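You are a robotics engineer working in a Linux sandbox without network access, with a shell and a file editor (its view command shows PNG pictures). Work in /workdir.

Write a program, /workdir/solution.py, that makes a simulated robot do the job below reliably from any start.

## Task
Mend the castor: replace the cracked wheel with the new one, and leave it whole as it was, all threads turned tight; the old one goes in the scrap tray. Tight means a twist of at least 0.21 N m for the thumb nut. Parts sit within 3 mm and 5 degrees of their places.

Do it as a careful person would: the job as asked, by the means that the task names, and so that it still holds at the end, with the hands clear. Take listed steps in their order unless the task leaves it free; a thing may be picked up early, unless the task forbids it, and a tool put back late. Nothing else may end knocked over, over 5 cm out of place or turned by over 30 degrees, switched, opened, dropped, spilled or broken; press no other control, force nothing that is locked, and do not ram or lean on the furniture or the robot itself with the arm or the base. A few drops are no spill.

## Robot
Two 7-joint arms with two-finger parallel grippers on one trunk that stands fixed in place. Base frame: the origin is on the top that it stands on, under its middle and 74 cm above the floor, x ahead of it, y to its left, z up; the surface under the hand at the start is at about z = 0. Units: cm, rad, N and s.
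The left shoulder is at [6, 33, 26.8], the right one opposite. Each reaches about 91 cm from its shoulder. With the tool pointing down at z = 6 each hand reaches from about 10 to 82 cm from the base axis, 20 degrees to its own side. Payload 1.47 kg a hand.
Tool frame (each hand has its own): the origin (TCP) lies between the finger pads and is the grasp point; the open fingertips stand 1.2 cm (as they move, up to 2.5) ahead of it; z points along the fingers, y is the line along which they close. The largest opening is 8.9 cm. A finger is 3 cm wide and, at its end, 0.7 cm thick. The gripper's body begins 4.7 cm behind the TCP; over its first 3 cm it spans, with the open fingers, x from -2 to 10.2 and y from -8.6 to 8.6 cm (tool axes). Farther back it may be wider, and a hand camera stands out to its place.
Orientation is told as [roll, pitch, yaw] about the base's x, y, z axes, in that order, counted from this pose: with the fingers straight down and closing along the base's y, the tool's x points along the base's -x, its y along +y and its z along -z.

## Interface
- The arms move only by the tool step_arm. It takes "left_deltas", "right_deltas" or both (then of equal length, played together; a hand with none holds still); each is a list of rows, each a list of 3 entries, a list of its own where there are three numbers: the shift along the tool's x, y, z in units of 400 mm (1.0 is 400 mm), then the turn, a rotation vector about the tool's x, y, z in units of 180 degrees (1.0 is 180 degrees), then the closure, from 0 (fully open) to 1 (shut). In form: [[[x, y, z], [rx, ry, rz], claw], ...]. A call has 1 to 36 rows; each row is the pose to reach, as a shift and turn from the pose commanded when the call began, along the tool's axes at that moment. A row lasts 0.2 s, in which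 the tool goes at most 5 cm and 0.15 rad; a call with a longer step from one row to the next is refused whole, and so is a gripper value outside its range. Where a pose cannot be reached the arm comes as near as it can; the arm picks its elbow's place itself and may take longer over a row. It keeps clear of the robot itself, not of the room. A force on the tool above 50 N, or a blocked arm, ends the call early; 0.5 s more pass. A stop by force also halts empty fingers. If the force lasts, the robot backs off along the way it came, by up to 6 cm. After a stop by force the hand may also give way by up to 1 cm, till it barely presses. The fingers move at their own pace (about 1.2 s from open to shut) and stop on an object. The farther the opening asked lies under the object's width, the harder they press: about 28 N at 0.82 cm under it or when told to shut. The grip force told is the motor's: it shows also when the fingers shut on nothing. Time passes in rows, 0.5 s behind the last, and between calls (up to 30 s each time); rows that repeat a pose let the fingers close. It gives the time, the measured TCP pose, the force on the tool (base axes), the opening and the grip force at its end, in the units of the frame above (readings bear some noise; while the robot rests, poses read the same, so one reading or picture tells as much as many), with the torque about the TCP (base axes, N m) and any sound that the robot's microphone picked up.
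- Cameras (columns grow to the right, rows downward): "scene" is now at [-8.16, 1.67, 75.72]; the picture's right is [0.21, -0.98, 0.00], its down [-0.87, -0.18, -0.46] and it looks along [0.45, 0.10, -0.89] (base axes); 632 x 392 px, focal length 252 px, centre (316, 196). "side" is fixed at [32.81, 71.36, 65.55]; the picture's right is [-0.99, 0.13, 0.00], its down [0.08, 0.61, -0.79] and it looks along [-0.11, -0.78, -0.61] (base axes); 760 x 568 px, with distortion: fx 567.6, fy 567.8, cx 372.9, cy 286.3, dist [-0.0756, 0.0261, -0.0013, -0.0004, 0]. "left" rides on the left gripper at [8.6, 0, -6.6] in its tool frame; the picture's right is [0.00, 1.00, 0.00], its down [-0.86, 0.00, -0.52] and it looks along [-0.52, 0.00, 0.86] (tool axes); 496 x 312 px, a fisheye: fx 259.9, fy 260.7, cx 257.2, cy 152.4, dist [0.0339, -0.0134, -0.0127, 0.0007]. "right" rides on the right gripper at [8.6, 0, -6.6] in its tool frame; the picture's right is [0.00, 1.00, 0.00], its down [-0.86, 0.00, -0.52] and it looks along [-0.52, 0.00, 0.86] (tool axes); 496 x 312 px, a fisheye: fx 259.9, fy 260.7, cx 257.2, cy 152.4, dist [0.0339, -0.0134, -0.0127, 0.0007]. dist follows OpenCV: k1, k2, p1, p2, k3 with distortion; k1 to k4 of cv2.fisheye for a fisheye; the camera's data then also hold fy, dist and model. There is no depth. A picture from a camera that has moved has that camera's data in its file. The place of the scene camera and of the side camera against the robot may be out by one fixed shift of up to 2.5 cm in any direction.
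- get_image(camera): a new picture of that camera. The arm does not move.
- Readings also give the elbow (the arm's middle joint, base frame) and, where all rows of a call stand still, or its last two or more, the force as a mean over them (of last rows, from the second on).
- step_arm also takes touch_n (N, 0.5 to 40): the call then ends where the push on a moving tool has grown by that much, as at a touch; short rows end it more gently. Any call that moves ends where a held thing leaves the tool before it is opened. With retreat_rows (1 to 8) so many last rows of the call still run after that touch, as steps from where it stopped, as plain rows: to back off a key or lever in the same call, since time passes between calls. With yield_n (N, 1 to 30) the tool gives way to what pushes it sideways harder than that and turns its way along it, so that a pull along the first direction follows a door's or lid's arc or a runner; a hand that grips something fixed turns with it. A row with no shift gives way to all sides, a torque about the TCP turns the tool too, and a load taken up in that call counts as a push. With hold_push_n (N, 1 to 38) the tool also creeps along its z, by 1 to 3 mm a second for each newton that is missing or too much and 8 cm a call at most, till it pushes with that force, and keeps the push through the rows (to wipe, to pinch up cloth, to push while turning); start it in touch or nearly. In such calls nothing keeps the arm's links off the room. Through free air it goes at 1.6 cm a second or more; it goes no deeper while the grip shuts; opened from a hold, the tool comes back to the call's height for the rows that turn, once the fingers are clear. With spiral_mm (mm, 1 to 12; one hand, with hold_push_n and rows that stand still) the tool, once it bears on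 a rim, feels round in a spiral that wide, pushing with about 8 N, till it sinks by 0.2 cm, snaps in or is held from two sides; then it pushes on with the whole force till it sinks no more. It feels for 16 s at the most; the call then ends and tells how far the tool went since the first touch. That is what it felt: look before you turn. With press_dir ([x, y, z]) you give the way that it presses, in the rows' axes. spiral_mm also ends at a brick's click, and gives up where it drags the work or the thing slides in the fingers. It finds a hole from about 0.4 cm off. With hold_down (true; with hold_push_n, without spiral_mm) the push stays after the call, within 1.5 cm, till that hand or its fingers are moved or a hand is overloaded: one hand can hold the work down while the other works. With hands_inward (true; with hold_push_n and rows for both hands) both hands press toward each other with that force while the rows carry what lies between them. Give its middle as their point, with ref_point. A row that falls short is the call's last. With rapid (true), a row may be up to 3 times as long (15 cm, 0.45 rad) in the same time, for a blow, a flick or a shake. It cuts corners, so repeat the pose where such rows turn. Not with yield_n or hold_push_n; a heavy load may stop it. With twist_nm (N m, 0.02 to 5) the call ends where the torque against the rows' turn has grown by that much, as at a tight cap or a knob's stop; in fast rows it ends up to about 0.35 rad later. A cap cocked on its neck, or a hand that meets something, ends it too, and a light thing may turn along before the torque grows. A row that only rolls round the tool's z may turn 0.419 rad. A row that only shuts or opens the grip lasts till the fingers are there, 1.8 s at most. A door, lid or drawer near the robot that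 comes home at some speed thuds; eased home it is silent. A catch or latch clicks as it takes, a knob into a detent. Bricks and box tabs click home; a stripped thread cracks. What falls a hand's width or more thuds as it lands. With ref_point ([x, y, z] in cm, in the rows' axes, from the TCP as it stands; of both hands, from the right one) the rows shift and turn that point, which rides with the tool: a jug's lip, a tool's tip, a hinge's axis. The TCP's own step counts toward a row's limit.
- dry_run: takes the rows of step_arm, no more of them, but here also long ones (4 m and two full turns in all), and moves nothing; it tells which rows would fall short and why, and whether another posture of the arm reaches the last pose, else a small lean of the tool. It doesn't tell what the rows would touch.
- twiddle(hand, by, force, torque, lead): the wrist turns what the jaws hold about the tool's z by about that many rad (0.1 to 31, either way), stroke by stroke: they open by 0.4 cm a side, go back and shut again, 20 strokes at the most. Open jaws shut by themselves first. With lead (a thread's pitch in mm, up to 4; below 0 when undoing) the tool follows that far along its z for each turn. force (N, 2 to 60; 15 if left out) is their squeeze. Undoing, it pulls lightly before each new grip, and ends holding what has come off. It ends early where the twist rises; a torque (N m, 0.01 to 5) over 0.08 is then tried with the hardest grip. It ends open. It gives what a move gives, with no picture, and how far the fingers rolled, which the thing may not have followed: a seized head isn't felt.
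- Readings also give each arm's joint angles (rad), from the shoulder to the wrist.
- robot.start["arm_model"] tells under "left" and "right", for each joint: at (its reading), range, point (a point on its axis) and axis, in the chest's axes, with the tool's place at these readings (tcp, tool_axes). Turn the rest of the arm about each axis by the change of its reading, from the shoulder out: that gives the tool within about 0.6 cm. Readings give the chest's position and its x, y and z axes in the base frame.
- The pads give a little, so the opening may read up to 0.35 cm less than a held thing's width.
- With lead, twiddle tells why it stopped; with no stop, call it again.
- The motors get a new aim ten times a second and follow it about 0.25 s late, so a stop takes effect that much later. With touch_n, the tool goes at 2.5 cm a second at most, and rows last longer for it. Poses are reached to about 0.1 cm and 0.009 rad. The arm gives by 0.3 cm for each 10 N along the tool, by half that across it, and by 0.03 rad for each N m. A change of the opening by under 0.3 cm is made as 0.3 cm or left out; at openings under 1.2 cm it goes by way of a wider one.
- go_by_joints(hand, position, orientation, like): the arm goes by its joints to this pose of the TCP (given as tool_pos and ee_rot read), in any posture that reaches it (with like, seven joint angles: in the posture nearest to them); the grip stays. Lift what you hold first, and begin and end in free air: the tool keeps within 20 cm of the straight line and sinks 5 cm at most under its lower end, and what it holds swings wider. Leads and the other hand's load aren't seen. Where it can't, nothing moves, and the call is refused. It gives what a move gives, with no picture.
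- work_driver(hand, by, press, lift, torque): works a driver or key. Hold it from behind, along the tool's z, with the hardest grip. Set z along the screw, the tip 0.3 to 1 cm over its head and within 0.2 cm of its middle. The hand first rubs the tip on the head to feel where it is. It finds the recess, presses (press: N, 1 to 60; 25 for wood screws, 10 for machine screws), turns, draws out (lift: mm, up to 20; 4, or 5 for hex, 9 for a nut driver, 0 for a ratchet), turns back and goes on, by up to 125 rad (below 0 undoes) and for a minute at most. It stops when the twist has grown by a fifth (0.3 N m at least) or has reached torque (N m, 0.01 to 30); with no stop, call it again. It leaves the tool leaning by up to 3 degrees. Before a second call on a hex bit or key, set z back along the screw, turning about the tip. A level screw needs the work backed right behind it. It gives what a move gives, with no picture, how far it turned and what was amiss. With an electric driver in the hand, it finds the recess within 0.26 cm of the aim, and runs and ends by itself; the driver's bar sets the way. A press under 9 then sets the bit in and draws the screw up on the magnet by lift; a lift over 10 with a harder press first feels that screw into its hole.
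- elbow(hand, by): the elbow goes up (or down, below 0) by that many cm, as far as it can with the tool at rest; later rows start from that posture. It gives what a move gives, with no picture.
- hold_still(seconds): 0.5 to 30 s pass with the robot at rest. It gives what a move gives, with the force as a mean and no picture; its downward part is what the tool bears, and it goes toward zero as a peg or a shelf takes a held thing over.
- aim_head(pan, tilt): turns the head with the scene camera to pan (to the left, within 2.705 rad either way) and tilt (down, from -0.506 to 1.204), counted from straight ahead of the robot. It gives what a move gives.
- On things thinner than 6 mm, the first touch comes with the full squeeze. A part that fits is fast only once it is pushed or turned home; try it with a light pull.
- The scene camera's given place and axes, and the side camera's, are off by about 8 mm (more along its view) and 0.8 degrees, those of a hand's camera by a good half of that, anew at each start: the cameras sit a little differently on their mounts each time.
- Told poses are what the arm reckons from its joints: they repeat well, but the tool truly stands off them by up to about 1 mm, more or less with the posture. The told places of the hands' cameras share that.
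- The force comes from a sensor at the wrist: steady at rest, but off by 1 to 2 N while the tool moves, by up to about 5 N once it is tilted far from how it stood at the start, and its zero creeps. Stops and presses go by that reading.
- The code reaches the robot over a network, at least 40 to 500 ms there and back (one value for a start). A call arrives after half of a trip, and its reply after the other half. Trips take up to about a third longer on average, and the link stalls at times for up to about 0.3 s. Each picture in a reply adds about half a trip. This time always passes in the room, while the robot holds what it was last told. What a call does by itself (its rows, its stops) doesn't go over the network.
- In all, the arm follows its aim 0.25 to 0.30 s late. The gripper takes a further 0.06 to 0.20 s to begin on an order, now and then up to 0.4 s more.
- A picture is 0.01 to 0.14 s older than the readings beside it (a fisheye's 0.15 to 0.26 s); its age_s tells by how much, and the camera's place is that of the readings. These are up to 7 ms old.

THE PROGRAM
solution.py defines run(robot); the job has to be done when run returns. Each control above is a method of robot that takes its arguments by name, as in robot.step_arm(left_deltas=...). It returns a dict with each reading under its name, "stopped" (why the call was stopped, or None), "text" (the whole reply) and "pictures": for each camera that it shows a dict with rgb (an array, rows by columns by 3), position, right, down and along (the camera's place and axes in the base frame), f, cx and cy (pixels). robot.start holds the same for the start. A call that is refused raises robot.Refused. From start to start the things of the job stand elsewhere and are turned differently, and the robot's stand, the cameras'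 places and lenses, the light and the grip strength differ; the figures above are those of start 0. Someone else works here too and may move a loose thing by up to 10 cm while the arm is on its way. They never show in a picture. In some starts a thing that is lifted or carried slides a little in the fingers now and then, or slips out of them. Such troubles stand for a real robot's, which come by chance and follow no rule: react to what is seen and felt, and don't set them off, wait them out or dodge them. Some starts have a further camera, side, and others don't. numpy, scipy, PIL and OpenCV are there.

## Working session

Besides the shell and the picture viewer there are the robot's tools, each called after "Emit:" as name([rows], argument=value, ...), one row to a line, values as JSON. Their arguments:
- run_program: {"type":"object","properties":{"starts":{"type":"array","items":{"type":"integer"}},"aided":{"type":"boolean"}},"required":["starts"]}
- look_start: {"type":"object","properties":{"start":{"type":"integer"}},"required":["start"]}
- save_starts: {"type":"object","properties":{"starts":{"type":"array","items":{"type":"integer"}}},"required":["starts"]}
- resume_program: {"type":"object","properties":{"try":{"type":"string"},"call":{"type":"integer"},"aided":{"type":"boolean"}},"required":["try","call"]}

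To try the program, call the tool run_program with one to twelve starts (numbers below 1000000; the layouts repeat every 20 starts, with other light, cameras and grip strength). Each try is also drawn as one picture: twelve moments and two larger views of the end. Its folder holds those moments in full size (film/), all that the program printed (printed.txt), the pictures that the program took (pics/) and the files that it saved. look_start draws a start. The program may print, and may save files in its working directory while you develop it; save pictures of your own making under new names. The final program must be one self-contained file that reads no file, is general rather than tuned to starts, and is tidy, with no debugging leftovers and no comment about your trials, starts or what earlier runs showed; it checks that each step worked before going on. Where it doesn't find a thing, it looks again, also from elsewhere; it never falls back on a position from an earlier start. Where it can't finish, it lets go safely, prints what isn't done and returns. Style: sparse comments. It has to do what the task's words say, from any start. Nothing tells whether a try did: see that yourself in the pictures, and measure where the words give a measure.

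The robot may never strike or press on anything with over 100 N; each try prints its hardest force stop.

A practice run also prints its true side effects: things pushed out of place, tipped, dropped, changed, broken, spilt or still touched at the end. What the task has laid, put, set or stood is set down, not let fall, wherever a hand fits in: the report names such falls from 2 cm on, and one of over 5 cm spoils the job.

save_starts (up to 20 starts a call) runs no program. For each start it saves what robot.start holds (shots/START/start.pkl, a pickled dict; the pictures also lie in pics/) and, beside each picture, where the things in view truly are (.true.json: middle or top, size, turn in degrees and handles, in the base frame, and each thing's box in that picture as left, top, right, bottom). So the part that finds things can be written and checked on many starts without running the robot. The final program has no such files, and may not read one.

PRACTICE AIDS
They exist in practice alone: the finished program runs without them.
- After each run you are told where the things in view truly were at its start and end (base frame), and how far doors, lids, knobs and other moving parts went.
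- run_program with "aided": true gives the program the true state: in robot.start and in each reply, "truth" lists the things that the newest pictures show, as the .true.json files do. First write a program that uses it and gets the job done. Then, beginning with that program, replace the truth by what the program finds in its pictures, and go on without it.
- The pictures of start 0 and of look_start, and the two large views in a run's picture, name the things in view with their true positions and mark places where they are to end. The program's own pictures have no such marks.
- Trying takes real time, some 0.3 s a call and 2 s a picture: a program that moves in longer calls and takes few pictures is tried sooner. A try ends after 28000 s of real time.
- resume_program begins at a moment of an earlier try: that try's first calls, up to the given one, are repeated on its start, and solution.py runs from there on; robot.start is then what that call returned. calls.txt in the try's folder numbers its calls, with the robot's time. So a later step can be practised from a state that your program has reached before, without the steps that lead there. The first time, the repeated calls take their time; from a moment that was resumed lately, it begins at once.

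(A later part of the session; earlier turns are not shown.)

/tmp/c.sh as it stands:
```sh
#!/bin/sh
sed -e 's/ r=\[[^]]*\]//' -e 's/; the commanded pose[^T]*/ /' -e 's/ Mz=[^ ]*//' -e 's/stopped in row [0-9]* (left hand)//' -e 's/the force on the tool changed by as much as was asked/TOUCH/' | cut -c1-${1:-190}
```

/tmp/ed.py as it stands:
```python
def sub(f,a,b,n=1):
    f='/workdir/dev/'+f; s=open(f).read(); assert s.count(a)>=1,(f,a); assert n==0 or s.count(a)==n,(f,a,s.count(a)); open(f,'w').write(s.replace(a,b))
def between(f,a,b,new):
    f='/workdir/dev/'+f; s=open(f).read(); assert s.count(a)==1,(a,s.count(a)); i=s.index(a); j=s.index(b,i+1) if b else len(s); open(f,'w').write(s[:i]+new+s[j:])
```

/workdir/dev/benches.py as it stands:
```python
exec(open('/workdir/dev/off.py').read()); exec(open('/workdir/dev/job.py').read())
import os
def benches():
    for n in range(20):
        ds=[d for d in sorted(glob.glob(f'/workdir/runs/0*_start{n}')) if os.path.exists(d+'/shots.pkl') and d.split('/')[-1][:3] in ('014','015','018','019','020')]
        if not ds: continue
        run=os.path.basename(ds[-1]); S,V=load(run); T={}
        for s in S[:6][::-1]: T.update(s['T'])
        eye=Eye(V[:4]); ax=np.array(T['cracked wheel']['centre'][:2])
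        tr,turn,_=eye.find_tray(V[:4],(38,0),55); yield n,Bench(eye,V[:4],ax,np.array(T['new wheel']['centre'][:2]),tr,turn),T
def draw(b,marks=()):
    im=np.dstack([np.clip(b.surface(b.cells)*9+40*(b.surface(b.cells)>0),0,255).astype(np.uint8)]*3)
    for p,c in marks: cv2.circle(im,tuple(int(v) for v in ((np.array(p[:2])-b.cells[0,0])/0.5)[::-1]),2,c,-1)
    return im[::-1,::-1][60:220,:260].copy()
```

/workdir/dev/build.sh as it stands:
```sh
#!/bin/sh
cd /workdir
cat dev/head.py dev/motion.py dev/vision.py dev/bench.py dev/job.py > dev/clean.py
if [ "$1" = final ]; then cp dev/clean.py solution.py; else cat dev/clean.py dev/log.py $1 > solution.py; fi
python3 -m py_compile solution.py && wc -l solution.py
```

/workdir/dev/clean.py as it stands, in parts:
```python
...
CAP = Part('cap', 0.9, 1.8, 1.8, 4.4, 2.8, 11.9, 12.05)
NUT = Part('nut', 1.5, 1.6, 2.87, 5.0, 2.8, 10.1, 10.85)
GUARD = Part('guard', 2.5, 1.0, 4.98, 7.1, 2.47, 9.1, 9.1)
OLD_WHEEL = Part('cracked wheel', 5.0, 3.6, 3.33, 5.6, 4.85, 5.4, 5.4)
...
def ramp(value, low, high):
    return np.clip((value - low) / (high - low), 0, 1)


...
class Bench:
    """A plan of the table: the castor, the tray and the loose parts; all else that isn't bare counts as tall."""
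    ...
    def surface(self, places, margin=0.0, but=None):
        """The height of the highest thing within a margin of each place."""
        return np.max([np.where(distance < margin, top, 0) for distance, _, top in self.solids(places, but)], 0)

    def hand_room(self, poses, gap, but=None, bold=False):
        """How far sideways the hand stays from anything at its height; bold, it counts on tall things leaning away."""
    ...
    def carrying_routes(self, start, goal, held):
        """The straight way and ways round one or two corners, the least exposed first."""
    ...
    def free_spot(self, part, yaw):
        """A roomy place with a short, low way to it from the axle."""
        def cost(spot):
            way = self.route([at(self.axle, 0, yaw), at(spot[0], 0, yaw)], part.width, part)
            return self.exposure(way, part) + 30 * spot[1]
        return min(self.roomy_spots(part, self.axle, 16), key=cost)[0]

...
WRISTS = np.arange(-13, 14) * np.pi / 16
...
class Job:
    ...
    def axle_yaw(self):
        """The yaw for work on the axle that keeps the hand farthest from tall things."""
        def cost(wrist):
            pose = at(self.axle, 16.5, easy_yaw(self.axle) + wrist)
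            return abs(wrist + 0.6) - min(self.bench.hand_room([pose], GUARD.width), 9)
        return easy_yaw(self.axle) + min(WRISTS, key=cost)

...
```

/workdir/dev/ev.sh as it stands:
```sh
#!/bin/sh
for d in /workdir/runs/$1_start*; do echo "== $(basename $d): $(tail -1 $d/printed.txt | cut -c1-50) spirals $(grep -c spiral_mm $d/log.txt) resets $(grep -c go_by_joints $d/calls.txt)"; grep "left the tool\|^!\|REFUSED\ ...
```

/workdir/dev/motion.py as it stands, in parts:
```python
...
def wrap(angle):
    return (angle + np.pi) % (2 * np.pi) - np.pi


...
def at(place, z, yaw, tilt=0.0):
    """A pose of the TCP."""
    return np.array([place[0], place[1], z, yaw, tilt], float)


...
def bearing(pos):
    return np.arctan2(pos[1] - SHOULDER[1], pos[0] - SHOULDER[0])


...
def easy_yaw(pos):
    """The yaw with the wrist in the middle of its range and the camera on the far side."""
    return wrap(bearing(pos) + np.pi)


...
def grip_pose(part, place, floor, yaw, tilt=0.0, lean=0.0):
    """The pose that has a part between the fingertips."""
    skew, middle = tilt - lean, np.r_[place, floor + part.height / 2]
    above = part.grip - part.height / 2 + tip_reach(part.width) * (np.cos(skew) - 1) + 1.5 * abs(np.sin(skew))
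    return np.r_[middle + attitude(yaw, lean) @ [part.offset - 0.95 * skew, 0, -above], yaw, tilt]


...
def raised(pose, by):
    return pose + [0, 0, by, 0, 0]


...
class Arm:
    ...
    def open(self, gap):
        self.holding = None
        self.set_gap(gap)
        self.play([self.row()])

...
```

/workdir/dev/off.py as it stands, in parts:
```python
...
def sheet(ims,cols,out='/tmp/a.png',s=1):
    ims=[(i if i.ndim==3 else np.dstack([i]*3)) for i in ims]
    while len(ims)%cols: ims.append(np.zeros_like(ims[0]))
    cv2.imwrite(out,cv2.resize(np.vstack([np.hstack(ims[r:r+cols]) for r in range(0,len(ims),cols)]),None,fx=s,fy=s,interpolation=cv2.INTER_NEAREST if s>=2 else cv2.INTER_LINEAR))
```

```bash
cd /workdir && cat > /tmp/t4.py <<'E'
exec(open('/workdir/dev/benches.py').read())
import copy
B=list(benches()); pickle.dump([(n,vars(b)) for n,b,T in B] if False else None,open('/tmp/none.pkl','wb'))
def plan(b):
    b=copy.copy(b); b.places=dict(b.places); b.fitted={OLD_WHEEL,GUARD,NUT,CAP}
    j=Job.__new__(Job); j.bench,j.axle=b,b.axle; yaw=j.axle_yaw(); ways=[]
    for part in (CAP,NUT,GUARD):
        spot=b.free_spot(part,yaw); b.fitted.discard(part)
        y0=yaw if part is not NUT else easy_yaw(b.axle)+2.8
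        def unw(y0,p0,p1,y1):
            w0=wrap(y0-easy_yaw(p0)); sw=wrap(bearing(p1)-bearing(p0)); return y0+wrap(w0+y1-y0-sw)-w0+sw
        poses=[grip_pose(part,spot,0,easy_yaw(spot)+w) for w in WRISTS]
        pose=min(poses,key=lambda p:abs(unw(y0,b.axle,spot,p[3])-y0)-2*min(b.hand_room([p],part.opening,part),2.5))
        pose[3]=unw(y0,b.axle,spot,pose[3])
        ways.append((part,b.carrying_routes(at(b.axle,13.8+part.grip,y0),raised(pose,1.5),part)[0])); b.places[part]=spot
    for part in (GUARD,NUT,CAP):
        spot=b.places.pop(part); y0=easy_yaw(spot)-0.6
        ways.append((part,b.carrying_routes(grip_pose(part,spot,0,y0),at(b.axle,14.2+part.grip,unw(y0,spot,b.axle,yaw)),part)[0])); b.fitted.add(part)
    return ways
def show(tag):
    ims=[]; tot=[]
    for n,b,T in B:
        im=np.dstack([np.clip(b.surface(b.cells)*6+40*(b.surface(b.cells)>0),0,120).astype(np.uint8)]*3); im=cv2.resize(im,None,fx=1.5,fy=1.5)
        for part,w in plan(b):
            w=np.vstack([np.linspace(p,q,8,endpoint=False) for p,q in zip(w,w[1:])]); L=np.linalg.norm(np.diff(w[:,:3],axis=0),axis=1); h=w[1:,2]-part.grip; r=np.linalg.norm(w[1:,:2]-b.axle,axis=1)
            tot.append((L.sum(),L@((h>5)&(r>3)),L@((h>5)&(r>3)&(w[1:,0]<b.axle[0]-3))))
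            for p,hh in zip(w[1:],h): cv2.circle(im,tuple(int(v) for v in ((p[:2]-b.cells[0,0])*3)[::-1]),1,(0,0,255) if hh>5 else {CAP:(255,255,255),NUT:(0,255,255),GUARD:(0,255,0)}[part],-1)
        ims.append(im[::-1,::-1][120:320,70:330].copy())
    print(tag,'length, high length, high on near side',np.mean(tot,0)); return ims
ims=show('now')
def exposure(self, way, held):
    over, height = self.surface(way[1:, :2], held.radius, held) > 2, way[1:, 2] - held.grip
    edge = 1 + ramp(way[1:, 0] - self.axle[0], 0, -6)
    return np.linalg.norm(np.diff(way[:, :3], axis=0), axis=1) @ (0.5 + edge * (height ** 2 / 30 + over * (3 + height)))
Bench.exposure=exposure
ims2=show('new')
sheet([im for k in (0,2,4,7,12,17,18,5,15,10) for im in (ims[k],ims2[k])],4)
E
python3 /tmp/t4.py
```

```text
now length, high length, high on near side [42.51 21.66  8.74]
new length, high length, high on near side [44.93 19.68  0.91]
```

View /tmp/a.png

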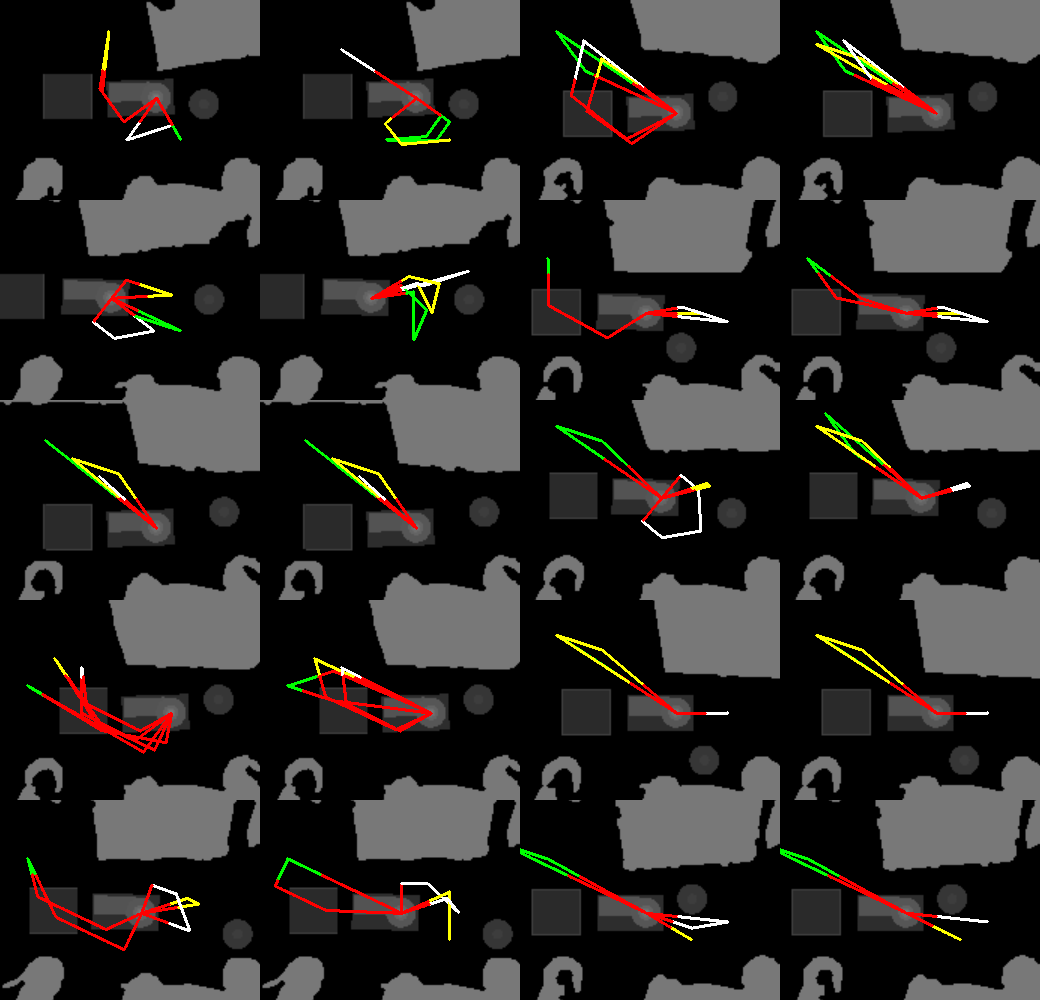

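```bash
cd /workdir && cat > /tmp/e.py <<'E'
exec(open('/tmp/ed.py').read())
between('bench.py','    def exposure(','    def carrying_routes(','''    def exposure(self, way, held):
        """Grows with a way's length, and more where the part hangs high, over other things or toward the table's edge."""
        over, height = self.surface(way[1:, :2], held.radius, held) > 2, way[1:, 2] - held.grip
        risk = (height ** 2 / 30 + over * (3 + height)) * (1 + ramp(way[1:, 0] - self.axle[0], 0, -6))
        return np.linalg.norm(np.diff(way[:, :3], axis=0), axis=1) @ (0.5 + risk)

''')
E
python3 /tmp/e.py && dev/build.sh
```

```text
1429 solution.py
```

Emit:
run_program(starts=[1004,2005,3006,4007,5008,6009,7010,8011,9012,10013,11014,12018], aided=true)

```text
start 1004: the program ran to its end; ended at 762 s after 437 calls; force stops 1, the hardest at 52 N; side effects: none; picture: runs/035_start1004/film.png
truly, at the start (base frame, cm): new wheel middle [32.2, -22.6, 1.8], turned -144.0 degrees; thread guard middle [32.9, 10.1, 9.6], turned -90.0 degrees; thumb nut middle [32.9, 10.1, 10.9], turned -90.0 degrees; axle cap middle [32.9, 10.1, 12.8], turned -90.0 degrees; cracked wheel middle [32.9, 10.1, 7.2], turned -90.0 degrees; castor scrap top [32.9, 40.1, 0.4], turned -90.0 degrees; leaflet middle [59.3, -2.4, 13.3], turned -82.0 degrees; scrap tray middle [32.9, 40.1, 2.0], turned -90.0 degrees
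truly, at the end (base frame, cm): new wheel middle [32.8, 10.1, 7.2], turned 170.0 degrees; thread guard middle [33.0, 10.1, 9.6], turned 90.0 degrees; thumb nut middle [32.9, 10.1, 10.9], turned -115.0 degrees; axle cap middle [32.8, 10.1, 12.8], turned -157.0 degrees; cracked wheel middle [32.9, 40.0, 2.2], turned -76.0 degrees; castor scrap top [32.9, 40.1, 0.4], turned -90.0 degrees; leaflet middle [59.3, -2.4, 13.3], turned -82.0 degrees; scrap tray middle [32.9, 40.1, 2.0], turned -90.0 degrees
Stopped: the cap does not snap on. Not done: press on the cap.

start 2005: the program ran to its end; ended at 612 s after 311 calls; force stops 0; side effects: none; picture: runs/035_start2005/film.png
truly, at the start (base frame, cm): new wheel middle [12.0, -14.4, 1.8], turned 117.0 degrees; thread guard middle [27.9, -4.9, 9.6], turned -90.0 degrees; thumb nut middle [27.9, -4.9, 10.9], turned -90.0 degrees; axle cap middle [27.9, -4.9, 12.8], turned -90.0 degrees; cracked wheel middle [27.9, -4.9, 7.2], turned -90.0 degrees; castor scrap top [27.9, 25.1, 0.4], turned -90.0 degrees; leaflet middle [50.2, -22.9, 13.3], turned -92.0 degrees; scrap tray middle [27.9, 25.1, 2.0], turned -90.0 degrees
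truly, at the end (base frame, cm): new wheel middle [27.9, -4.9, 7.2], turned -39.0 degrees; thread guard middle [27.9, -4.9, 9.6], turned 159.0 degrees; thumb nut middle [27.9, -4.9, 10.9], turned -79.0 degrees; axle cap middle [27.9, -4.9, 12.8], turned -100.0 degrees; cracked wheel middle [28.0, 25.2, 2.2], turned -83.0 degrees; castor scrap top [27.9, 25.1, 0.4], turned -90.0 degrees; leaflet middle [50.2, -22.9, 13.3], turned -92.0 degrees; scrap tray middle [27.9, 25.1, 2.0], turned -90.0 degrees
The castor is mended.

start 3006: the program ran to its end; ended at 580 s after 315 calls; force stops 0; side effects: none; picture: runs/035_start3006/film.png
truly, at the start (base frame, cm): new wheel middle [36.8, -16.4, 1.8], turned -138.0 degrees; thread guard middle [32.9, 5.1, 9.6], turned -90.0 degrees; thumb nut middle [32.9, 5.1, 10.9], turned -90.0 degrees; axle cap middle [32.9, 5.1, 12.8], turned -90.0 degrees; cracked wheel middle [32.9, 5.1, 7.2], turned -90.0 degrees; castor scrap top [32.9, 35.1, 0.4], turned -90.0 degrees; leaflet middle [63.3, -12.1, 13.3], turned -90.0 degrees; scrap tray middle [32.9, 35.1, 2.0], turned -90.0 degrees
truly, at the end (base frame, cm): new wheel middle [32.9, 5.1, 7.2], turned -126.0 degrees; thread guard middle [33.0, 5.1, 9.6], turned -135.0 degrees; thumb nut middle [32.9, 5.1, 10.9], turned -77.0 degrees; axle cap middle [32.9, 5.1, 12.8], turned -69.0 degrees; cracked wheel middle [33.2, 35.1, 2.2], turned -96.0 degrees; castor scrap top [33.0, 35.1, 0.4], turned -90.0 degrees; leaflet middle [63.3, -12.1, 13.3], turned -90.0 degrees; scrap tray middle [33.0, 35.1, 2.0], turned -90.0 degrees
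The castor is mended.

start 4007: the program ran to its end; ended at 701 s after 374 calls; force stops 0; side effects: none; picture: runs/035_start4007/film.png
truly, at the start (base frame, cm): new wheel middle [16.1, -6.6, 1.8], turned 82.0 degrees; thread guard middle [27.9, 5.1, 9.6], turned -90.0 degrees; thumb nut middle [27.9, 5.1, 10.9], turned -90.0 degrees; axle cap middle [27.9, 5.1, 12.8], turned -90.0 degrees; cracked wheel middle [27.9, 5.1, 7.2], turned -90.0 degrees; castor scrap top [27.9, 35.1, 0.4], turned -90.0 degrees; leaflet middle [51.1, -5.3, 13.3], turned -90.0 degrees; scrap tray middle [27.9, 35.1, 2.0], turned -90.0 degrees
truly, at the end (base frame, cm): new wheel middle [27.9, 5.0, 7.2], turned 39.0 degrees; thread guard middle [27.8, 5.1, 9.6], turned 164.0 degrees; thumb nut middle [27.9, 5.1, 10.9], turned -169.0 degrees; axle cap middle [27.9, 5.1, 12.8], turned -133.0 degrees; cracked wheel middle [28.0, 35.1, 2.2], turned -54.0 degrees; castor scrap top [27.9, 35.1, 0.4], turned -90.0 degrees; leaflet middle [51.1, -5.3, 13.3], turned -90.0 degrees; scrap tray middle [27.9, 35.1, 2.0], turned -90.0 degrees
The castor is mended.

start 5008: the program ran to its end; ended at 670 s after 332 calls; force stops 0; side effects: none; picture: runs/035_start5008/film.png
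truly, at the start (base frame, cm): new wheel middle [30.5, -24.9, 1.8], turned 114.0 degrees; thread guard middle [32.9, -4.9, 9.6], turned -90.0 degrees; thumb nut middle [32.9, -4.9, 10.9], turned -90.0 degrees; axle cap middle [32.9, -4.9, 12.8], turned -90.0 degrees; cracked wheel middle [32.9, -4.9, 7.2], turned -90.0 degrees; castor scrap top [32.9, 25.1, 0.4], turned -90.0 degrees; leaflet middle [58.7, -6.4, 13.3], turned -88.0 degrees; scrap tray middle [32.9, 25.1, 2.0], turned -90.0 degrees
truly, at the end (base frame, cm): new wheel middle [32.9, -4.9, 7.2], turned 126.0 degrees; thread guard middle [32.9, -4.9, 9.6], turned -146.0 degrees; thumb nut middle [32.9, -4.9, 10.9], turned -19.0 degrees; axle cap middle [32.9, -4.9, 12.8], turned -78.0 degrees; cracked wheel middle [33.1, 25.3, 2.2], turned -85.0 degrees; castor scrap top [32.9, 25.1, 0.4], turned -90.0 degrees; leaflet middle [58.7, -6.4, 13.3], turned -88.0 degrees; scrap tray middle [32.9, 25.1, 2.0], turned -90.0 degrees
The castor is mended.

start 6009: the program ran to its end; ended at 574 s after 291 calls; force stops 0; side effects: none; picture: runs/035_start6009/film.png
truly, at the start (base frame, cm): new wheel middle [29.8, -26.0, 1.8], turned 66.0 degrees; thread guard middle [32.9, -4.9, 9.6], turned -90.0 degrees; thumb nut middle [32.9, -4.9, 10.9], turned -90.0 degrees; axle cap middle [32.9, -4.9, 12.8], turned -90.0 degrees; cracked wheel middle [32.9, -4.9, 7.2], turned -90.0 degrees; castor scrap top [32.9, 25.1, 0.4], turned -90.0 degrees; leaflet middle [59.3, -23.3, 13.3], turned -101.0 degrees; scrap tray middle [32.9, 25.1, 2.0], turned -90.0 degrees
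truly, at the end (base frame, cm): new wheel middle [32.9, -4.9, 7.2], turned 81.0 degrees; thread guard middle [32.9, -4.9, 9.6], turned -146.0 degrees; thumb nut middle [32.9, -4.9, 10.9], turned -44.0 degrees; axle cap middle [32.9, -4.9, 12.8], turned -121.0 degrees; cracked wheel middle [32.8, 24.8, 2.2], turned -86.0 degrees; castor scrap top [33.0, 25.1, 0.4], turned -90.0 degrees; leaflet middle [59.3, -23.3, 13.3], turned -101.0 degrees; scrap tray middle [33.0, 25.1, 2.0], turned -90.0 degrees
The castor is mended.

start 7010: the program ran to its end; ended at 616 s after 319 calls; force stops 0; side effects: none; picture: runs/035_start7010/film.png
truly, at the start (base frame, cm): new wheel middle [32.4, -10.3, 1.8], turned 144.0 degrees; thread guard middle [27.9, 5.1, 9.6], turned -90.0 degrees; thumb nut middle [27.9, 5.1, 10.9], turned -90.0 degrees; axle cap middle [27.9, 5.1, 12.8], turned -90.0 degrees; cracked wheel middle [27.9, 5.1, 7.2], turned -90.0 degrees; castor scrap top [27.9, 35.1, 0.4], turned -90.0 degrees; leaflet middle [53.2, -7.7, 13.3], turned -86.0 degrees; scrap tray middle [27.9, 35.1, 2.0], turned -90.0 degrees
truly, at the end (base frame, cm): new wheel middle [27.9, 5.1, 7.2], turned 116.0 degrees; thread guard middle [27.9, 5.0, 9.6], turned 158.0 degrees; thumb nut middle [27.9, 5.1, 10.9], turned -128.0 degrees; axle cap middle [27.9, 5.1, 12.8], turned -134.0 degrees; cracked wheel middle [28.0, 34.8, 2.2], turned -55.0 degrees; castor scrap top [27.9, 35.1, 0.4], turned -90.0 degrees; leaflet middle [53.2, -7.7, 13.3], turned -86.0 degrees; scrap tray middle [27.9, 35.1, 2.0], turned -90.0 degrees
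The castor is mended.

start 8011: the program ran to its end; ended at 606 s after 318 calls; force stops 0; side effects: none; picture: runs/035_start8011/film.png
truly, at the start (base frame, cm): new wheel middle [21.4, -26.7, 1.8], turned 51.0 degrees; thread guard middle [27.9, -9.9, 9.6], turned -90.0 degrees; thumb nut middle [27.9, -9.9, 10.9], turned -90.0 degrees; axle cap middle [27.9, -9.9, 12.8], turned -90.0 degrees; cracked wheel middle [27.9, -9.9, 7.2], turned -90.0 degrees; castor scrap top [27.9, 20.1, 0.4], turned -90.0 degrees; leaflet middle [55.5, -27.0, 13.3], turned -91.0 degrees; scrap tray middle [27.9, 20.1, 2.0], turned -90.0 degrees
truly, at the end (base frame, cm): new wheel middle [27.9, -9.9, 7.2], turned -26.0 degrees; thread guard middle [27.9, -9.9, 9.6], turned -141.0 degrees; thumb nut middle [27.9, -9.9, 10.9], turned -119.0 degrees; axle cap middle [27.9, -9.9, 12.8], turned -121.0 degrees; cracked wheel middle [28.0, 19.9, 2.2], turned -114.0 degrees; castor scrap top [27.9, 20.1, 0.4], turned -90.0 degrees; leaflet middle [55.5, -27.0, 13.3], turned -91.0 degrees; scrap tray middle [27.9, 20.1, 2.0], turned -90.0 degrees
The castor is mended.

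start 9012: the program ran to its end; ended at 588 s after 294 calls; force stops 0; side effects: none; picture: runs/035_start9012/film.png
truly, at the start (base frame, cm): new wheel middle [28.1, -27.6, 1.8], turned 8.0 degrees; thread guard middle [22.9, -4.9, 9.6], turned -90.0 degrees; thumb nut middle [22.9, -4.9, 10.9], turned -90.0 degrees; axle cap middle [22.9, -4.9, 12.8], turned -90.0 degrees; cracked wheel middle [22.9, -4.9, 7.2], turned -90.0 degrees; castor scrap top [22.9, 25.1, 0.4], turned -90.0 degrees; leaflet middle [52.2, -21.2, 13.3], turned -94.0 degrees; scrap tray middle [22.9, 25.1, 2.0], turned -90.0 degrees
truly, at the end (base frame, cm): new wheel middle [22.9, -4.9, 7.2], turned 13.0 degrees; thread guard middle [22.9, -4.9, 9.6], turned -145.0 degrees; thumb nut middle [22.9, -4.9, 10.9], turned -56.0 degrees; axle cap middle [22.9, -4.9, 12.8], turned -134.0 degrees; cracked wheel middle [22.8, 24.7, 2.2], turned -140.0 degrees; castor scrap top [22.9, 25.1, 0.4], turned -90.0 degrees; leaflet middle [52.2, -21.2, 13.3], turned -94.0 degrees; scrap tray middle [22.9, 25.1, 2.0], turned -90.0 degrees
The castor is mended.

start 10013: the program ran to its end; ended at 665 s after 348 calls; force stops 0; side effects: none; picture: runs/035_start10013/film.png
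truly, at the start (base frame, cm): new wheel middle [37.4, -20.1, 1.8], turned -107.0 degrees; thread guard middle [32.9, -4.9, 9.6], turned -90.0 degrees; thumb nut middle [32.9, -4.9, 10.9], turned -90.0 degrees; axle cap middle [32.9, -4.9, 12.8], turned -90.0 degrees; cracked wheel middle [32.9, -4.9, 7.2], turned -90.0 degrees; castor scrap top [32.9, 25.1, 0.4], turned -90.0 degrees; scrap tray middle [32.9, 25.1, 2.0], turned -90.0 degrees; leaflet middle [60.9, -20.4, 13.3], turned -88.0 degrees
truly, at the end (base frame, cm): new wheel middle [32.9, -4.9, 7.2], turned -102.0 degrees; thread guard middle [32.9, -4.9, 9.6], turned -135.0 degrees; thumb nut middle [32.9, -4.9, 10.9], turned -63.0 degrees; axle cap middle [32.9, -4.9, 12.8], turned -79.0 degrees; cracked wheel middle [32.8, 25.0, 2.2], turned -83.0 degrees; castor scrap top [32.9, 25.1, 0.4], turned -90.0 degrees; leaflet middle [60.9, -20.4, 13.3], turned -88.0 degrees; scrap tray middle [32.9, 25.1, 2.0], turned -90.0 degrees
The castor is mended.

start 11014: the program ran to its end; ended at 608 s after 332 calls; force stops 0; side effects: none; picture: runs/035_start11014/film.png
truly, at the start (base frame, cm): new wheel middle [13.1, -17.5, 1.8], turned 173.0 degrees; thread guard middle [32.9, 5.1, 9.6], turned -90.0 degrees; thumb nut middle [32.9, 5.1, 10.9], turned -90.0 degrees; axle cap middle [32.9, 5.1, 12.8], turned -90.0 degrees; cracked wheel middle [32.9, 5.1, 7.2], turned -90.0 degrees; castor scrap top [32.9, 35.1, 0.4], turned -90.0 degrees; scrap tray middle [32.9, 35.1, 2.0], turned -90.0 degrees; leaflet middle [53.8, -0.2, 13.3], turned -91.0 degrees
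truly, at the end (base frame, cm): new wheel middle [32.9, 5.1, 7.2], turned 74.0 degrees; thread guard middle [32.8, 5.1, 9.6], turned -132.0 degrees; thumb nut middle [32.9, 5.1, 10.9], turned -78.0 degrees; axle cap middle [32.9, 5.1, 12.8], turned -131.0 degrees; cracked wheel middle [33.2, 35.1, 2.2], turned -85.0 degrees; castor scrap top [32.9, 35.1, 0.4], turned -90.0 degrees; leaflet middle [53.8, -0.2, 13.3], turned -91.0 degrees; scrap tray middle [32.9, 35.1, 2.0], turned -90.0 degrees
The castor is mended.

start 12018: the program ran to its end; ended at 615 s after 320 calls; force stops 0; side effects: none; picture: runs/035_start12018/film.png
truly, at the start (base frame, cm): new wheel middle [32.2, -25.8, 1.8], turned -115.0 degrees; thread guard middle [27.9, -9.9, 9.6], turned -90.0 degrees; thumb nut middle [27.9, -9.9, 10.9], turned -90.0 degrees; axle cap middle [27.9, -9.9, 12.8], turned -90.0 degrees; cracked wheel middle [27.9, -9.9, 7.2], turned -90.0 degrees; castor scrap top [27.9, 20.1, 0.4], turned -90.0 degrees; leaflet middle [52.5, -16.5, 13.3], turned -92.0 degrees; scrap tray middle [27.9, 20.1, 2.0], turned -90.0 degrees
truly, at the end (base frame, cm): new wheel middle [27.9, -9.9, 7.2], turned -112.0 degrees; thread guard middle [27.9, -9.9, 9.6], turned 179.0 degrees; thumb nut middle [27.9, -9.9, 10.9], turned -160.0 degrees; axle cap middle [27.9, -9.9, 12.8], turned -178.0 degrees; cracked wheel middle [28.4, 19.9, 2.2], turned -102.0 degrees; castor scrap top [27.9, 20.1, 0.4], turned -90.0 degrees; leaflet middle [52.5, -16.5, 13.3], turned -92.0 degrees; scrap tray middle [27.9, 20.1, 2.0], turned -90.0 degrees
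The castor is mended.
```

```bash
cd /workdir && dev/ev.sh 035 170 | grep -v "mended"; sed -n '/^# press_cap/,$p' runs/035_start1004/log.txt | grep -v "dry \|pic " | sed -e 's/ j7=.* ez=[^ ]*//' | /tmp/c.sh 200 | tail -50
```

```text
  [148] t=278 n=21 p=[32.86, -4.88, 17.03] gap=0.0 {'touch_n': 12} : the held thing left the tool 
== 035_start1004: Stopped: the cap does not snap on. Not done: press spirals 2 resets 4
  [174] t=345 n=26 p=[46.72, 40.55, 4.15] gap=1.93  : the held thing left the tool T:thread guard[50.6, 49.2, 0.5]t0y-141.0
  [249] t=460 n=15 p=[37.36, 1.61, 10.92] gap=0.0  : the held thing left the tool T:thumb nut[38.6, -1.6, 0.8]t0y-103.0
! press_cap Trouble('the cap does not snap on')
!!!!! pick Astray('the guard is not as it was left')
!!!! take Astray('the guard is not as it was left')
  [392] t=705 n=1 p=[37.01, -6.9, 2.84] F=[0.5, 1.0, 0.5] gap=1.8  
======= grasp -> True
##### slide_on cap
  [394] t=708 n=11 p=[32.83, 10.07, 17.21] F=[0.4, 1.1, 0.2] gap=1.73   T:axle cap[32.6, 9.9, 16.7]t11y-166.0
  [395] t=709 n=1 p=[32.99, 10.11, 17.05] F=[0.1, 1.2, 0.2] gap=1.73   T:axle cap[32.7, 9.9, 16.6]t11y-166.0
  [396] t=710 n=1 p=[32.93, 10.04, 16.96] F=[0.4, 1.2, 0.2] gap=1.73   T:axle cap[32.7, 9.8, 16.5]t11y-167.0
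  [397] t=711 n=1 p=[32.92, 10.04, 17.04] F=[0.3, 1.1, 0.1] gap=1.73   T:axle cap[32.7, 9.8, 16.6]t12y-166.0
  [398] t=712 n=1 p=[32.88, 10.2, 16.94] F=[0.4, 0.9, 0.2] gap=1.73   T:axle cap[32.6, 10.0, 16.5]t11y-166.0
  [399] t=712 n=1 p=[32.91, 10.01, 17.03] F=[0.3, 1.1, 0.2] gap=1.73   T:axle cap[32.6, 9.8, 16.6]t11y-166.0
  [400] t=717 n=20 p=[32.98, 10.03, 14.17] F=[0.8, 0.7, 1.3] gap=1.73 {'touch_n': 3}  T:axle cap[32.7, 9.8, 13.7]t11y-167.0
===== slide_on -> True
  [401] t=718 n=1 p=[32.95, 10.06, 14.14] F=[0.5, 1.2, 0.3] gap=4.4   T:axle cap[32.7, 9.8, 13.2]t28y-165.0
  [402] t=720 n=3 p=[32.93, 10.08, 17.55] F=[0.6, 1.2, 0.4] gap=4.4  
  [403] t=721 n=1 p=[32.93, 10.08, 17.52] F=[0.6, 1.2, 0.3] gap=0.0  
  [404] t=722 n=1 p=[32.95, 10.1, 16.97] F=[0.5, 1.2, 0.3] gap=0.0  
  [405] t=723 n=1 p=[32.87, 10.0, 17.0] F=[0.5, 1.3, 0.3] gap=0.0  
  [406] t=724 n=1 p=[32.96, 10.08, 16.98] F=[0.6, 1.2, 0.4] gap=0.0  
  [407] t=724 n=1 p=[32.89, 10.13, 16.98] F=[0.4, 1.2, 0.6] gap=0.0  
  [408] t=726 n=14 p=[32.92, 10.07, 16.65] F=[0.4, 1.4, 1.3] gap=0.0 {'touch_n': 2.5} : TOUCH 
  [409] t=728 n=3 p=[32.93, 10.06, 16.63] F=[0.1, 1.5, 2.8] gap=0.0  
  [410] t=729 n=3 p=[32.91, 10.09, 16.62] F=[0.6, 1.5, 4.8] gap=0.0  
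  [411] t=730 n=3 p=[32.97, 10.06, 16.61] F=[0.3, 2.2, 6.8] gap=0.0  
  [412] t=731 n=3 p=[32.98, 10.05, 16.6] F=[0.3, 2.2, 8.7] gap=0.0   T:axle cap[32.7, 9.7, 13.2]t28y-164.0
  [413] t=732 n=3 p=[32.97, 10.1, 16.59] F=[0.5, 2.4, 10.4] gap=0.0   T:axle cap[32.7, 9.8, 13.2]t27y-164.0
  [414] t=734 n=3 p=[32.94, 10.11, 16.59] F=[1.0, 3.1, 10.8] gap=0.0  
  [415] t=735 n=3 p=[32.93, 10.07, 16.59] F=[0.9, 2.9, 12.5] gap=0.0   T:axle cap[32.7, 9.8, 13.2]t28y-164.0
  [416] t=736 n=3 p=[32.94, 9.98, 16.57] F=[0.5, 2.1, 14.2] gap=0.0   T:axle cap[32.7, 9.7, 13.2]t31y-165.0
  [417] t=737 n=3 p=[32.92, 10.08, 16.57] F=[-0.1, 1.5, 15.9] gap=0.0   T:axle cap[32.7, 9.7, 13.2]t29y-164.0
  [418] t=739 n=3 p=[33.03, 10.14, 16.55] F=[0.5, 3.7, 18.0] gap=0.0   T:axle cap[32.7, 9.8, 13.2]t26y-163.0
  [419] t=740 n=3 p=[32.99, 10.17, 16.54] F=[1.6, 5.8, 20.2] gap=0.0  
  [420] t=741 n=3 p=[32.93, 9.96, 16.54] F=[1.1, 4.1, 21.9] gap=0.0   T:axle cap[32.7, 9.7, 13.2]t32y-165.0
  [421] t=742 n=3 p=[32.73, 9.74, 16.51] F=[-2.0, -3.6, 20.9] gap=0.0   T:axle cap[32.6, 9.6, 13.1]t41y-168.0
  [422] t=744 n=3 p=[32.81, 9.74, 16.53] F=[-2.9, -4.0, 23.6] gap=0.0   T:axle cap[32.6, 9.6, 13.2]t39y-168.0
  [423] t=745 n=3 p=[32.97, 9.75, 16.52] F=[-3.0, -4.7, 25.4] gap=0.0   T:axle cap[32.7, 9.6, 13.2]t38y-170.0
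  [424] t=746 n=3 p=[32.94, 9.83, 16.54] F=[-2.4, -4.5, 26.7] gap=0.0   T:axle cap[32.7, 9.6, 13.2]t36y-169.0
  [425] t=747 n=3 p=[33.12, 10.18, 16.52] F=[-0.1, 1.3, 28.7] gap=0.0   T:axle cap[32.8, 9.8, 13.2]t24y-165.0
  [426] t=748 n=3 p=[33.25, 10.57, 16.13] F=[5.7, 11.9, 25.9] gap=0.0   T:axle cap[32.9, 10.0, 12.8]t10y-162.0
  [427] t=750 n=3 p=[33.23, 10.55, 16.13] F=[7.5, 16.3, 28.9] gap=0.0   T:axle cap[32.8, 10.0, 12.8]t11y-162.0
  [428] t=751 n=3 p=[33.22, 10.54, 16.13] F=[8.4, 18.6, 31.2] gap=0.0  
  [429] t=752 n=3 p=[33.22, 10.53, 16.13] F=[8.9, 21.0, 33.7] gap=0.0  
  [430] t=753 n=3 p=[33.2, 10.49, 16.13] F=[9.5, 23.2, 36.1] gap=0.0  
  [431] t=754 n=3 p=[33.14, 10.47, 16.13] F=[10.1, 26.1, 38.9] gap=0.0   T:axle cap[32.8, 10.0, 12.8]t12y-161.0
  [432] t=756 n=3 p=[33.07, 10.4, 16.13] F=[11.3, 26.5, 40.3] gap=0.0  
  [433] t=757 n=3 p=[33.05, 10.39, 16.1] F=[0.5, 1.6, 0.9] gap=0.0  stops so far: 1, the hardest at 52 N | : the force on the tool passed its limit at 52 N (the readings are from after the stop) T:axl
  [434] t=758 n=3 p=[33.01, 10.31, 16.12] F=[0.4, 0.7, 2.2] gap=0.0  stops so far: 1, the hardest at 52 N T:axle cap[32.9, 10.0, 12.8]t1y-157.0
  [435] t=759 n=4 p=[32.92, 10.29, 19.92] F=[0.6, 1.3, 0.2] gap=0.0  stops so far: 1, the hardest at 52 N T:axle cap[32.8, 10.1, 12.8]t0y-157.0
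! press_cap Trouble('the cap does not snap on')
# clear_away
  [436] t=761 n=1 p=[32.92, 10.29, 19.91] F=[0.5, 1.3, 0.1] gap=2.48  stops so far: 1, the hardest at 52 N
  [437] t=762 n=5 p=[32.95, 10.33, 34.04] F=[0.6, 1.1, 0.0] gap=2.48  stops so far: 1, the hardest at 52 N
```

```bash
cd /workdir && cat > /tmp/t5.py <<'E'
import glob,re,numpy as np,os,collections
np.set_printoptions(precision=2,suppress=True,linewidth=200)
goal={'cap':12.05+2.8,'nut':10.85+2.8,'guard':9.1+2.47,'new wheel':5.4+4.85}
R=collections.defaultdict(list); P=[]; SD=collections.defaultdict(list)
def pos(l,k='p'): return np.array(eval(re.search(k+r'=(\[[^]]*\])',l)[1]))
for d in sorted(glob.glob('/workdir/runs/0*_start*')):
    r=os.path.basename(d)
    if r[:3]<'024' or not os.path.exists(d+'/log.txt'): continue
    L=open(d+'/log.txt').read().split('\n'); part=None
    for i,l in enumerate(L):
        m=re.match(r'#+ slide_on (.*)',l)
        if m: part=m[1]
        if re.match(r'=+ slide_on -> True',l):
            k=L[i-1]; R[part].append((pos(k)[2]-goal[part],'as was asked' in k,'spiral' in k,r))
        m=re.match(r'#+ set_down (cap|nut|guard|cracked wheel|new wheel)',l)
        if m:
            t=[k for k in L[i:i+25] if "'touch_n': 2.5" in k]
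            if t: SD[m[1]].append(pos(t[0])[2])
        if 'heard' in l and 'snap' in l:
            j=max(j for j in range(i) if 'touch_n' in L[j])
            P.append((pos(L[j])[2],*pos(L[i-1],'F'),pos(L[i])[2],i-j))
for p,v in R.items():
    for s in (0,1):
        z=np.array([x[0] for x in v if x[2]==s]); 
        if len(z): print(p,'spiral' if s else 'plain',len(z),np.percentile(z,[0,5,50,95,100]))
    print('  no touch:',[(round(float(x[0]),2),x[3]) for x in v if not x[1] and not x[2]])
P=np.array(P); print(len(P)); print(np.percentile(P,[0,5,50,95,100],axis=0))
for p,v in SD.items(): print(p,np.percentile(v,[0,5,50,95,100]))
E
python3 /tmp/t5.py
```

```text
new wheel plain 37 [-0.06 -0.03  0.04  0.19  0.37]
new wheel spiral 31 [-0.25 -0.13 -0.04  0.07  0.44]
  no touch: []
guard plain 55 [-0.11 -0.07 -0.02  0.07  0.09]
guard spiral 13 [-0.12 -0.1  -0.04  0.05  0.05]
  no touch: []
nut plain 53 [-0.16 -0.12 -0.01  0.04  0.38]
nut spiral 15 [-0.32 -0.26 -0.11  0.12  0.38]
  no touch: []
cap plain 53 [-0.68 -0.13 -0.07  0.01  0.2 ]
cap spiral 14 [-0.13 -0.12 -0.08 -0.   -0.  ]
  no touch: [(-0.68, '035_start1004')]
66
[[16.12 -6.3  -0.8  10.4  15.97  6.  ]
 [16.19 -3.38 -0.38 11.68 16.05  7.  ]
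 [16.22 -0.4   1.3  17.85 16.08 10.5 ]
 [16.27  1.    4.47 24.27 16.14 15.  ]
 [16.31  2.    5.3  25.1  16.15 15.  ]]
cap [2.53 2.79 2.85 2.95 5.61]
nut [2.69 2.79 2.86 3.01 4.39]
guard [2.41 2.45 2.51 2.79 2.94]
cracked wheel [3.06 5.22 5.32 5.79 6.74]
new wheel [5.09 5.1  5.3  5.47 6.79]
```

```bash
cd /workdir && grep -n "T:axle cap" runs/034_start61/log.txt | sed -e 's/ n=.* p=/ p=/; s/ r=.* gap=/ gap=/; s/ j7=.*T:axle cap/ cap/' | cut -c1-130 | sed -n 4,14p; sed -n 573,608p runs/034_start61/log.txt | grep -v "dry \|pic \|views_round" | sed -e 's/ j7=.* ez=[^ ]*//' | /tmp/c.sh 170
```

```text
67:  [46] t=85 p=[32.83, -4.84, 16.65] gap=1.8 cap[32.8, -4.8, 14.7]t0y-90.0
72:  [49] t=89 p=[28.01, -22.09, 4.35] gap=1.72 cap[28.0, -22.3, 4.0]t8y-115.0
73:  [50] t=93 p=[28.03, -22.07, 2.53] gap=1.72 cap[28.0, -22.3, 2.1]t8y-115.0
74:  [51] t=94 p=[28.03, -22.07, 2.53] gap=4.4 cap[28.3, -18.4, 0.9]t180y101.0
579:  [365] t=691 p=[28.19, -18.24, 5.52] gap=8.88 cap[23.5, -12.5, 0.9]t180y109.0
676:  [424] t=786 p=[23.47, -12.44, 2.77] gap=1.8 cap[23.5, -12.4, 0.9]t180y109.0
677:  [425] t=788 p=[23.44, -12.4, 5.26] gap=1.8 cap[23.5, -12.4, 3.4]t180y109.0
682:  [428] t=791 p=[24.98, -21.99, 4.33] gap=1.8 cap[25.0, -22.0, 2.4]t180y106.0
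683:  [429] t=794 p=[24.98, -22.07, 2.77] gap=1.8 cap[25.0, -22.1, 0.9]t180y106.0
713:  [449] t=827 p=[24.73, -21.37, 2.97] gap=1.8 cap[25.0, -22.0, 0.9]t180y106.0
714:  [450] t=830 p=[24.93, -22.13, 5.08] gap=1.8 cap[24.6, -21.2, 3.1]t135y105.0
======== confirm -> ([ 28.2  -18.31],0.30,[0. 0. 1.])
======= locate -> ([ 28.2  -18.31],0.30,[0. 0. 1.])
####### recover_small cap [ 28.2  -18.31] 0.30
######## inspect cap [ 28.2  -18.31]
  [365] t=691 n=4 p=[28.19, -18.24, 5.52] F=[-0.3, -0.6, -0.2] gap=8.88   T:axle cap[23.5, -12.5, 0.9]t180y109.0
  [368] t=696 n=14 p=[28.2, -18.32, 4.04] F=[-0.4, -0.4, -0.1] gap=8.88  
  [371] t=700 n=14 p=[28.24, -18.33, 5.54] F=[-0.2, -0.6, -0.3] gap=8.88  
  [374] t=704 n=14 p=[28.13, -18.27, 6.77] F=[-0.4, -0.5, -0.1] gap=8.88  
######### sweep (view,view,view,view) cap [ 28.2  -18.31] 5 0.10 (-0.30,0.00,0.30,0.00)
========= sweep -> ([ 33.04 -20.94],0.30,0.04)
######## tilting_place cap [ 28.2  -18.31] -0.36
======== tilting_place -> [ 25. -22.]
######## grab cap [ 28.2  -18.31] 0.00
######### grips cap [ 28.2  -18.31] 0.00 [0. 0. 1.]
========= grips -> ([ 28.2  -18.31   2.8    1.39   0.  ])
######### approach cap [ 28.2  -18.31   2.8    1.39   0.  ] 0
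  [378] t=712 n=24 p=[28.21, -18.32, 8.32] F=[-0.4, -0.5, 0.0] gap=4.44  
========= approach -> True
  [379] t=716 n=19 p=[28.21, -18.32, 2.72] F=[-0.5, -0.2, 0.0] gap=4.44 {'touch_n': 4} 
  [380] t=718 n=1 p=[28.21, -18.31, 2.74] F=[-0.3, -0.3, -0.2] gap=0.0  
  [381] t=719 n=1 p=[28.21, -18.32, 2.74] F=[-0.2, -0.4, -0.1] gap=4.36  
  [382] t=722 n=3 p=[28.25, -18.27, 6.73] F=[-0.5, -0.3, -0.3] gap=4.36 {'touch_n': 10} 
======== grab -> False
======= recover_small -> False
```

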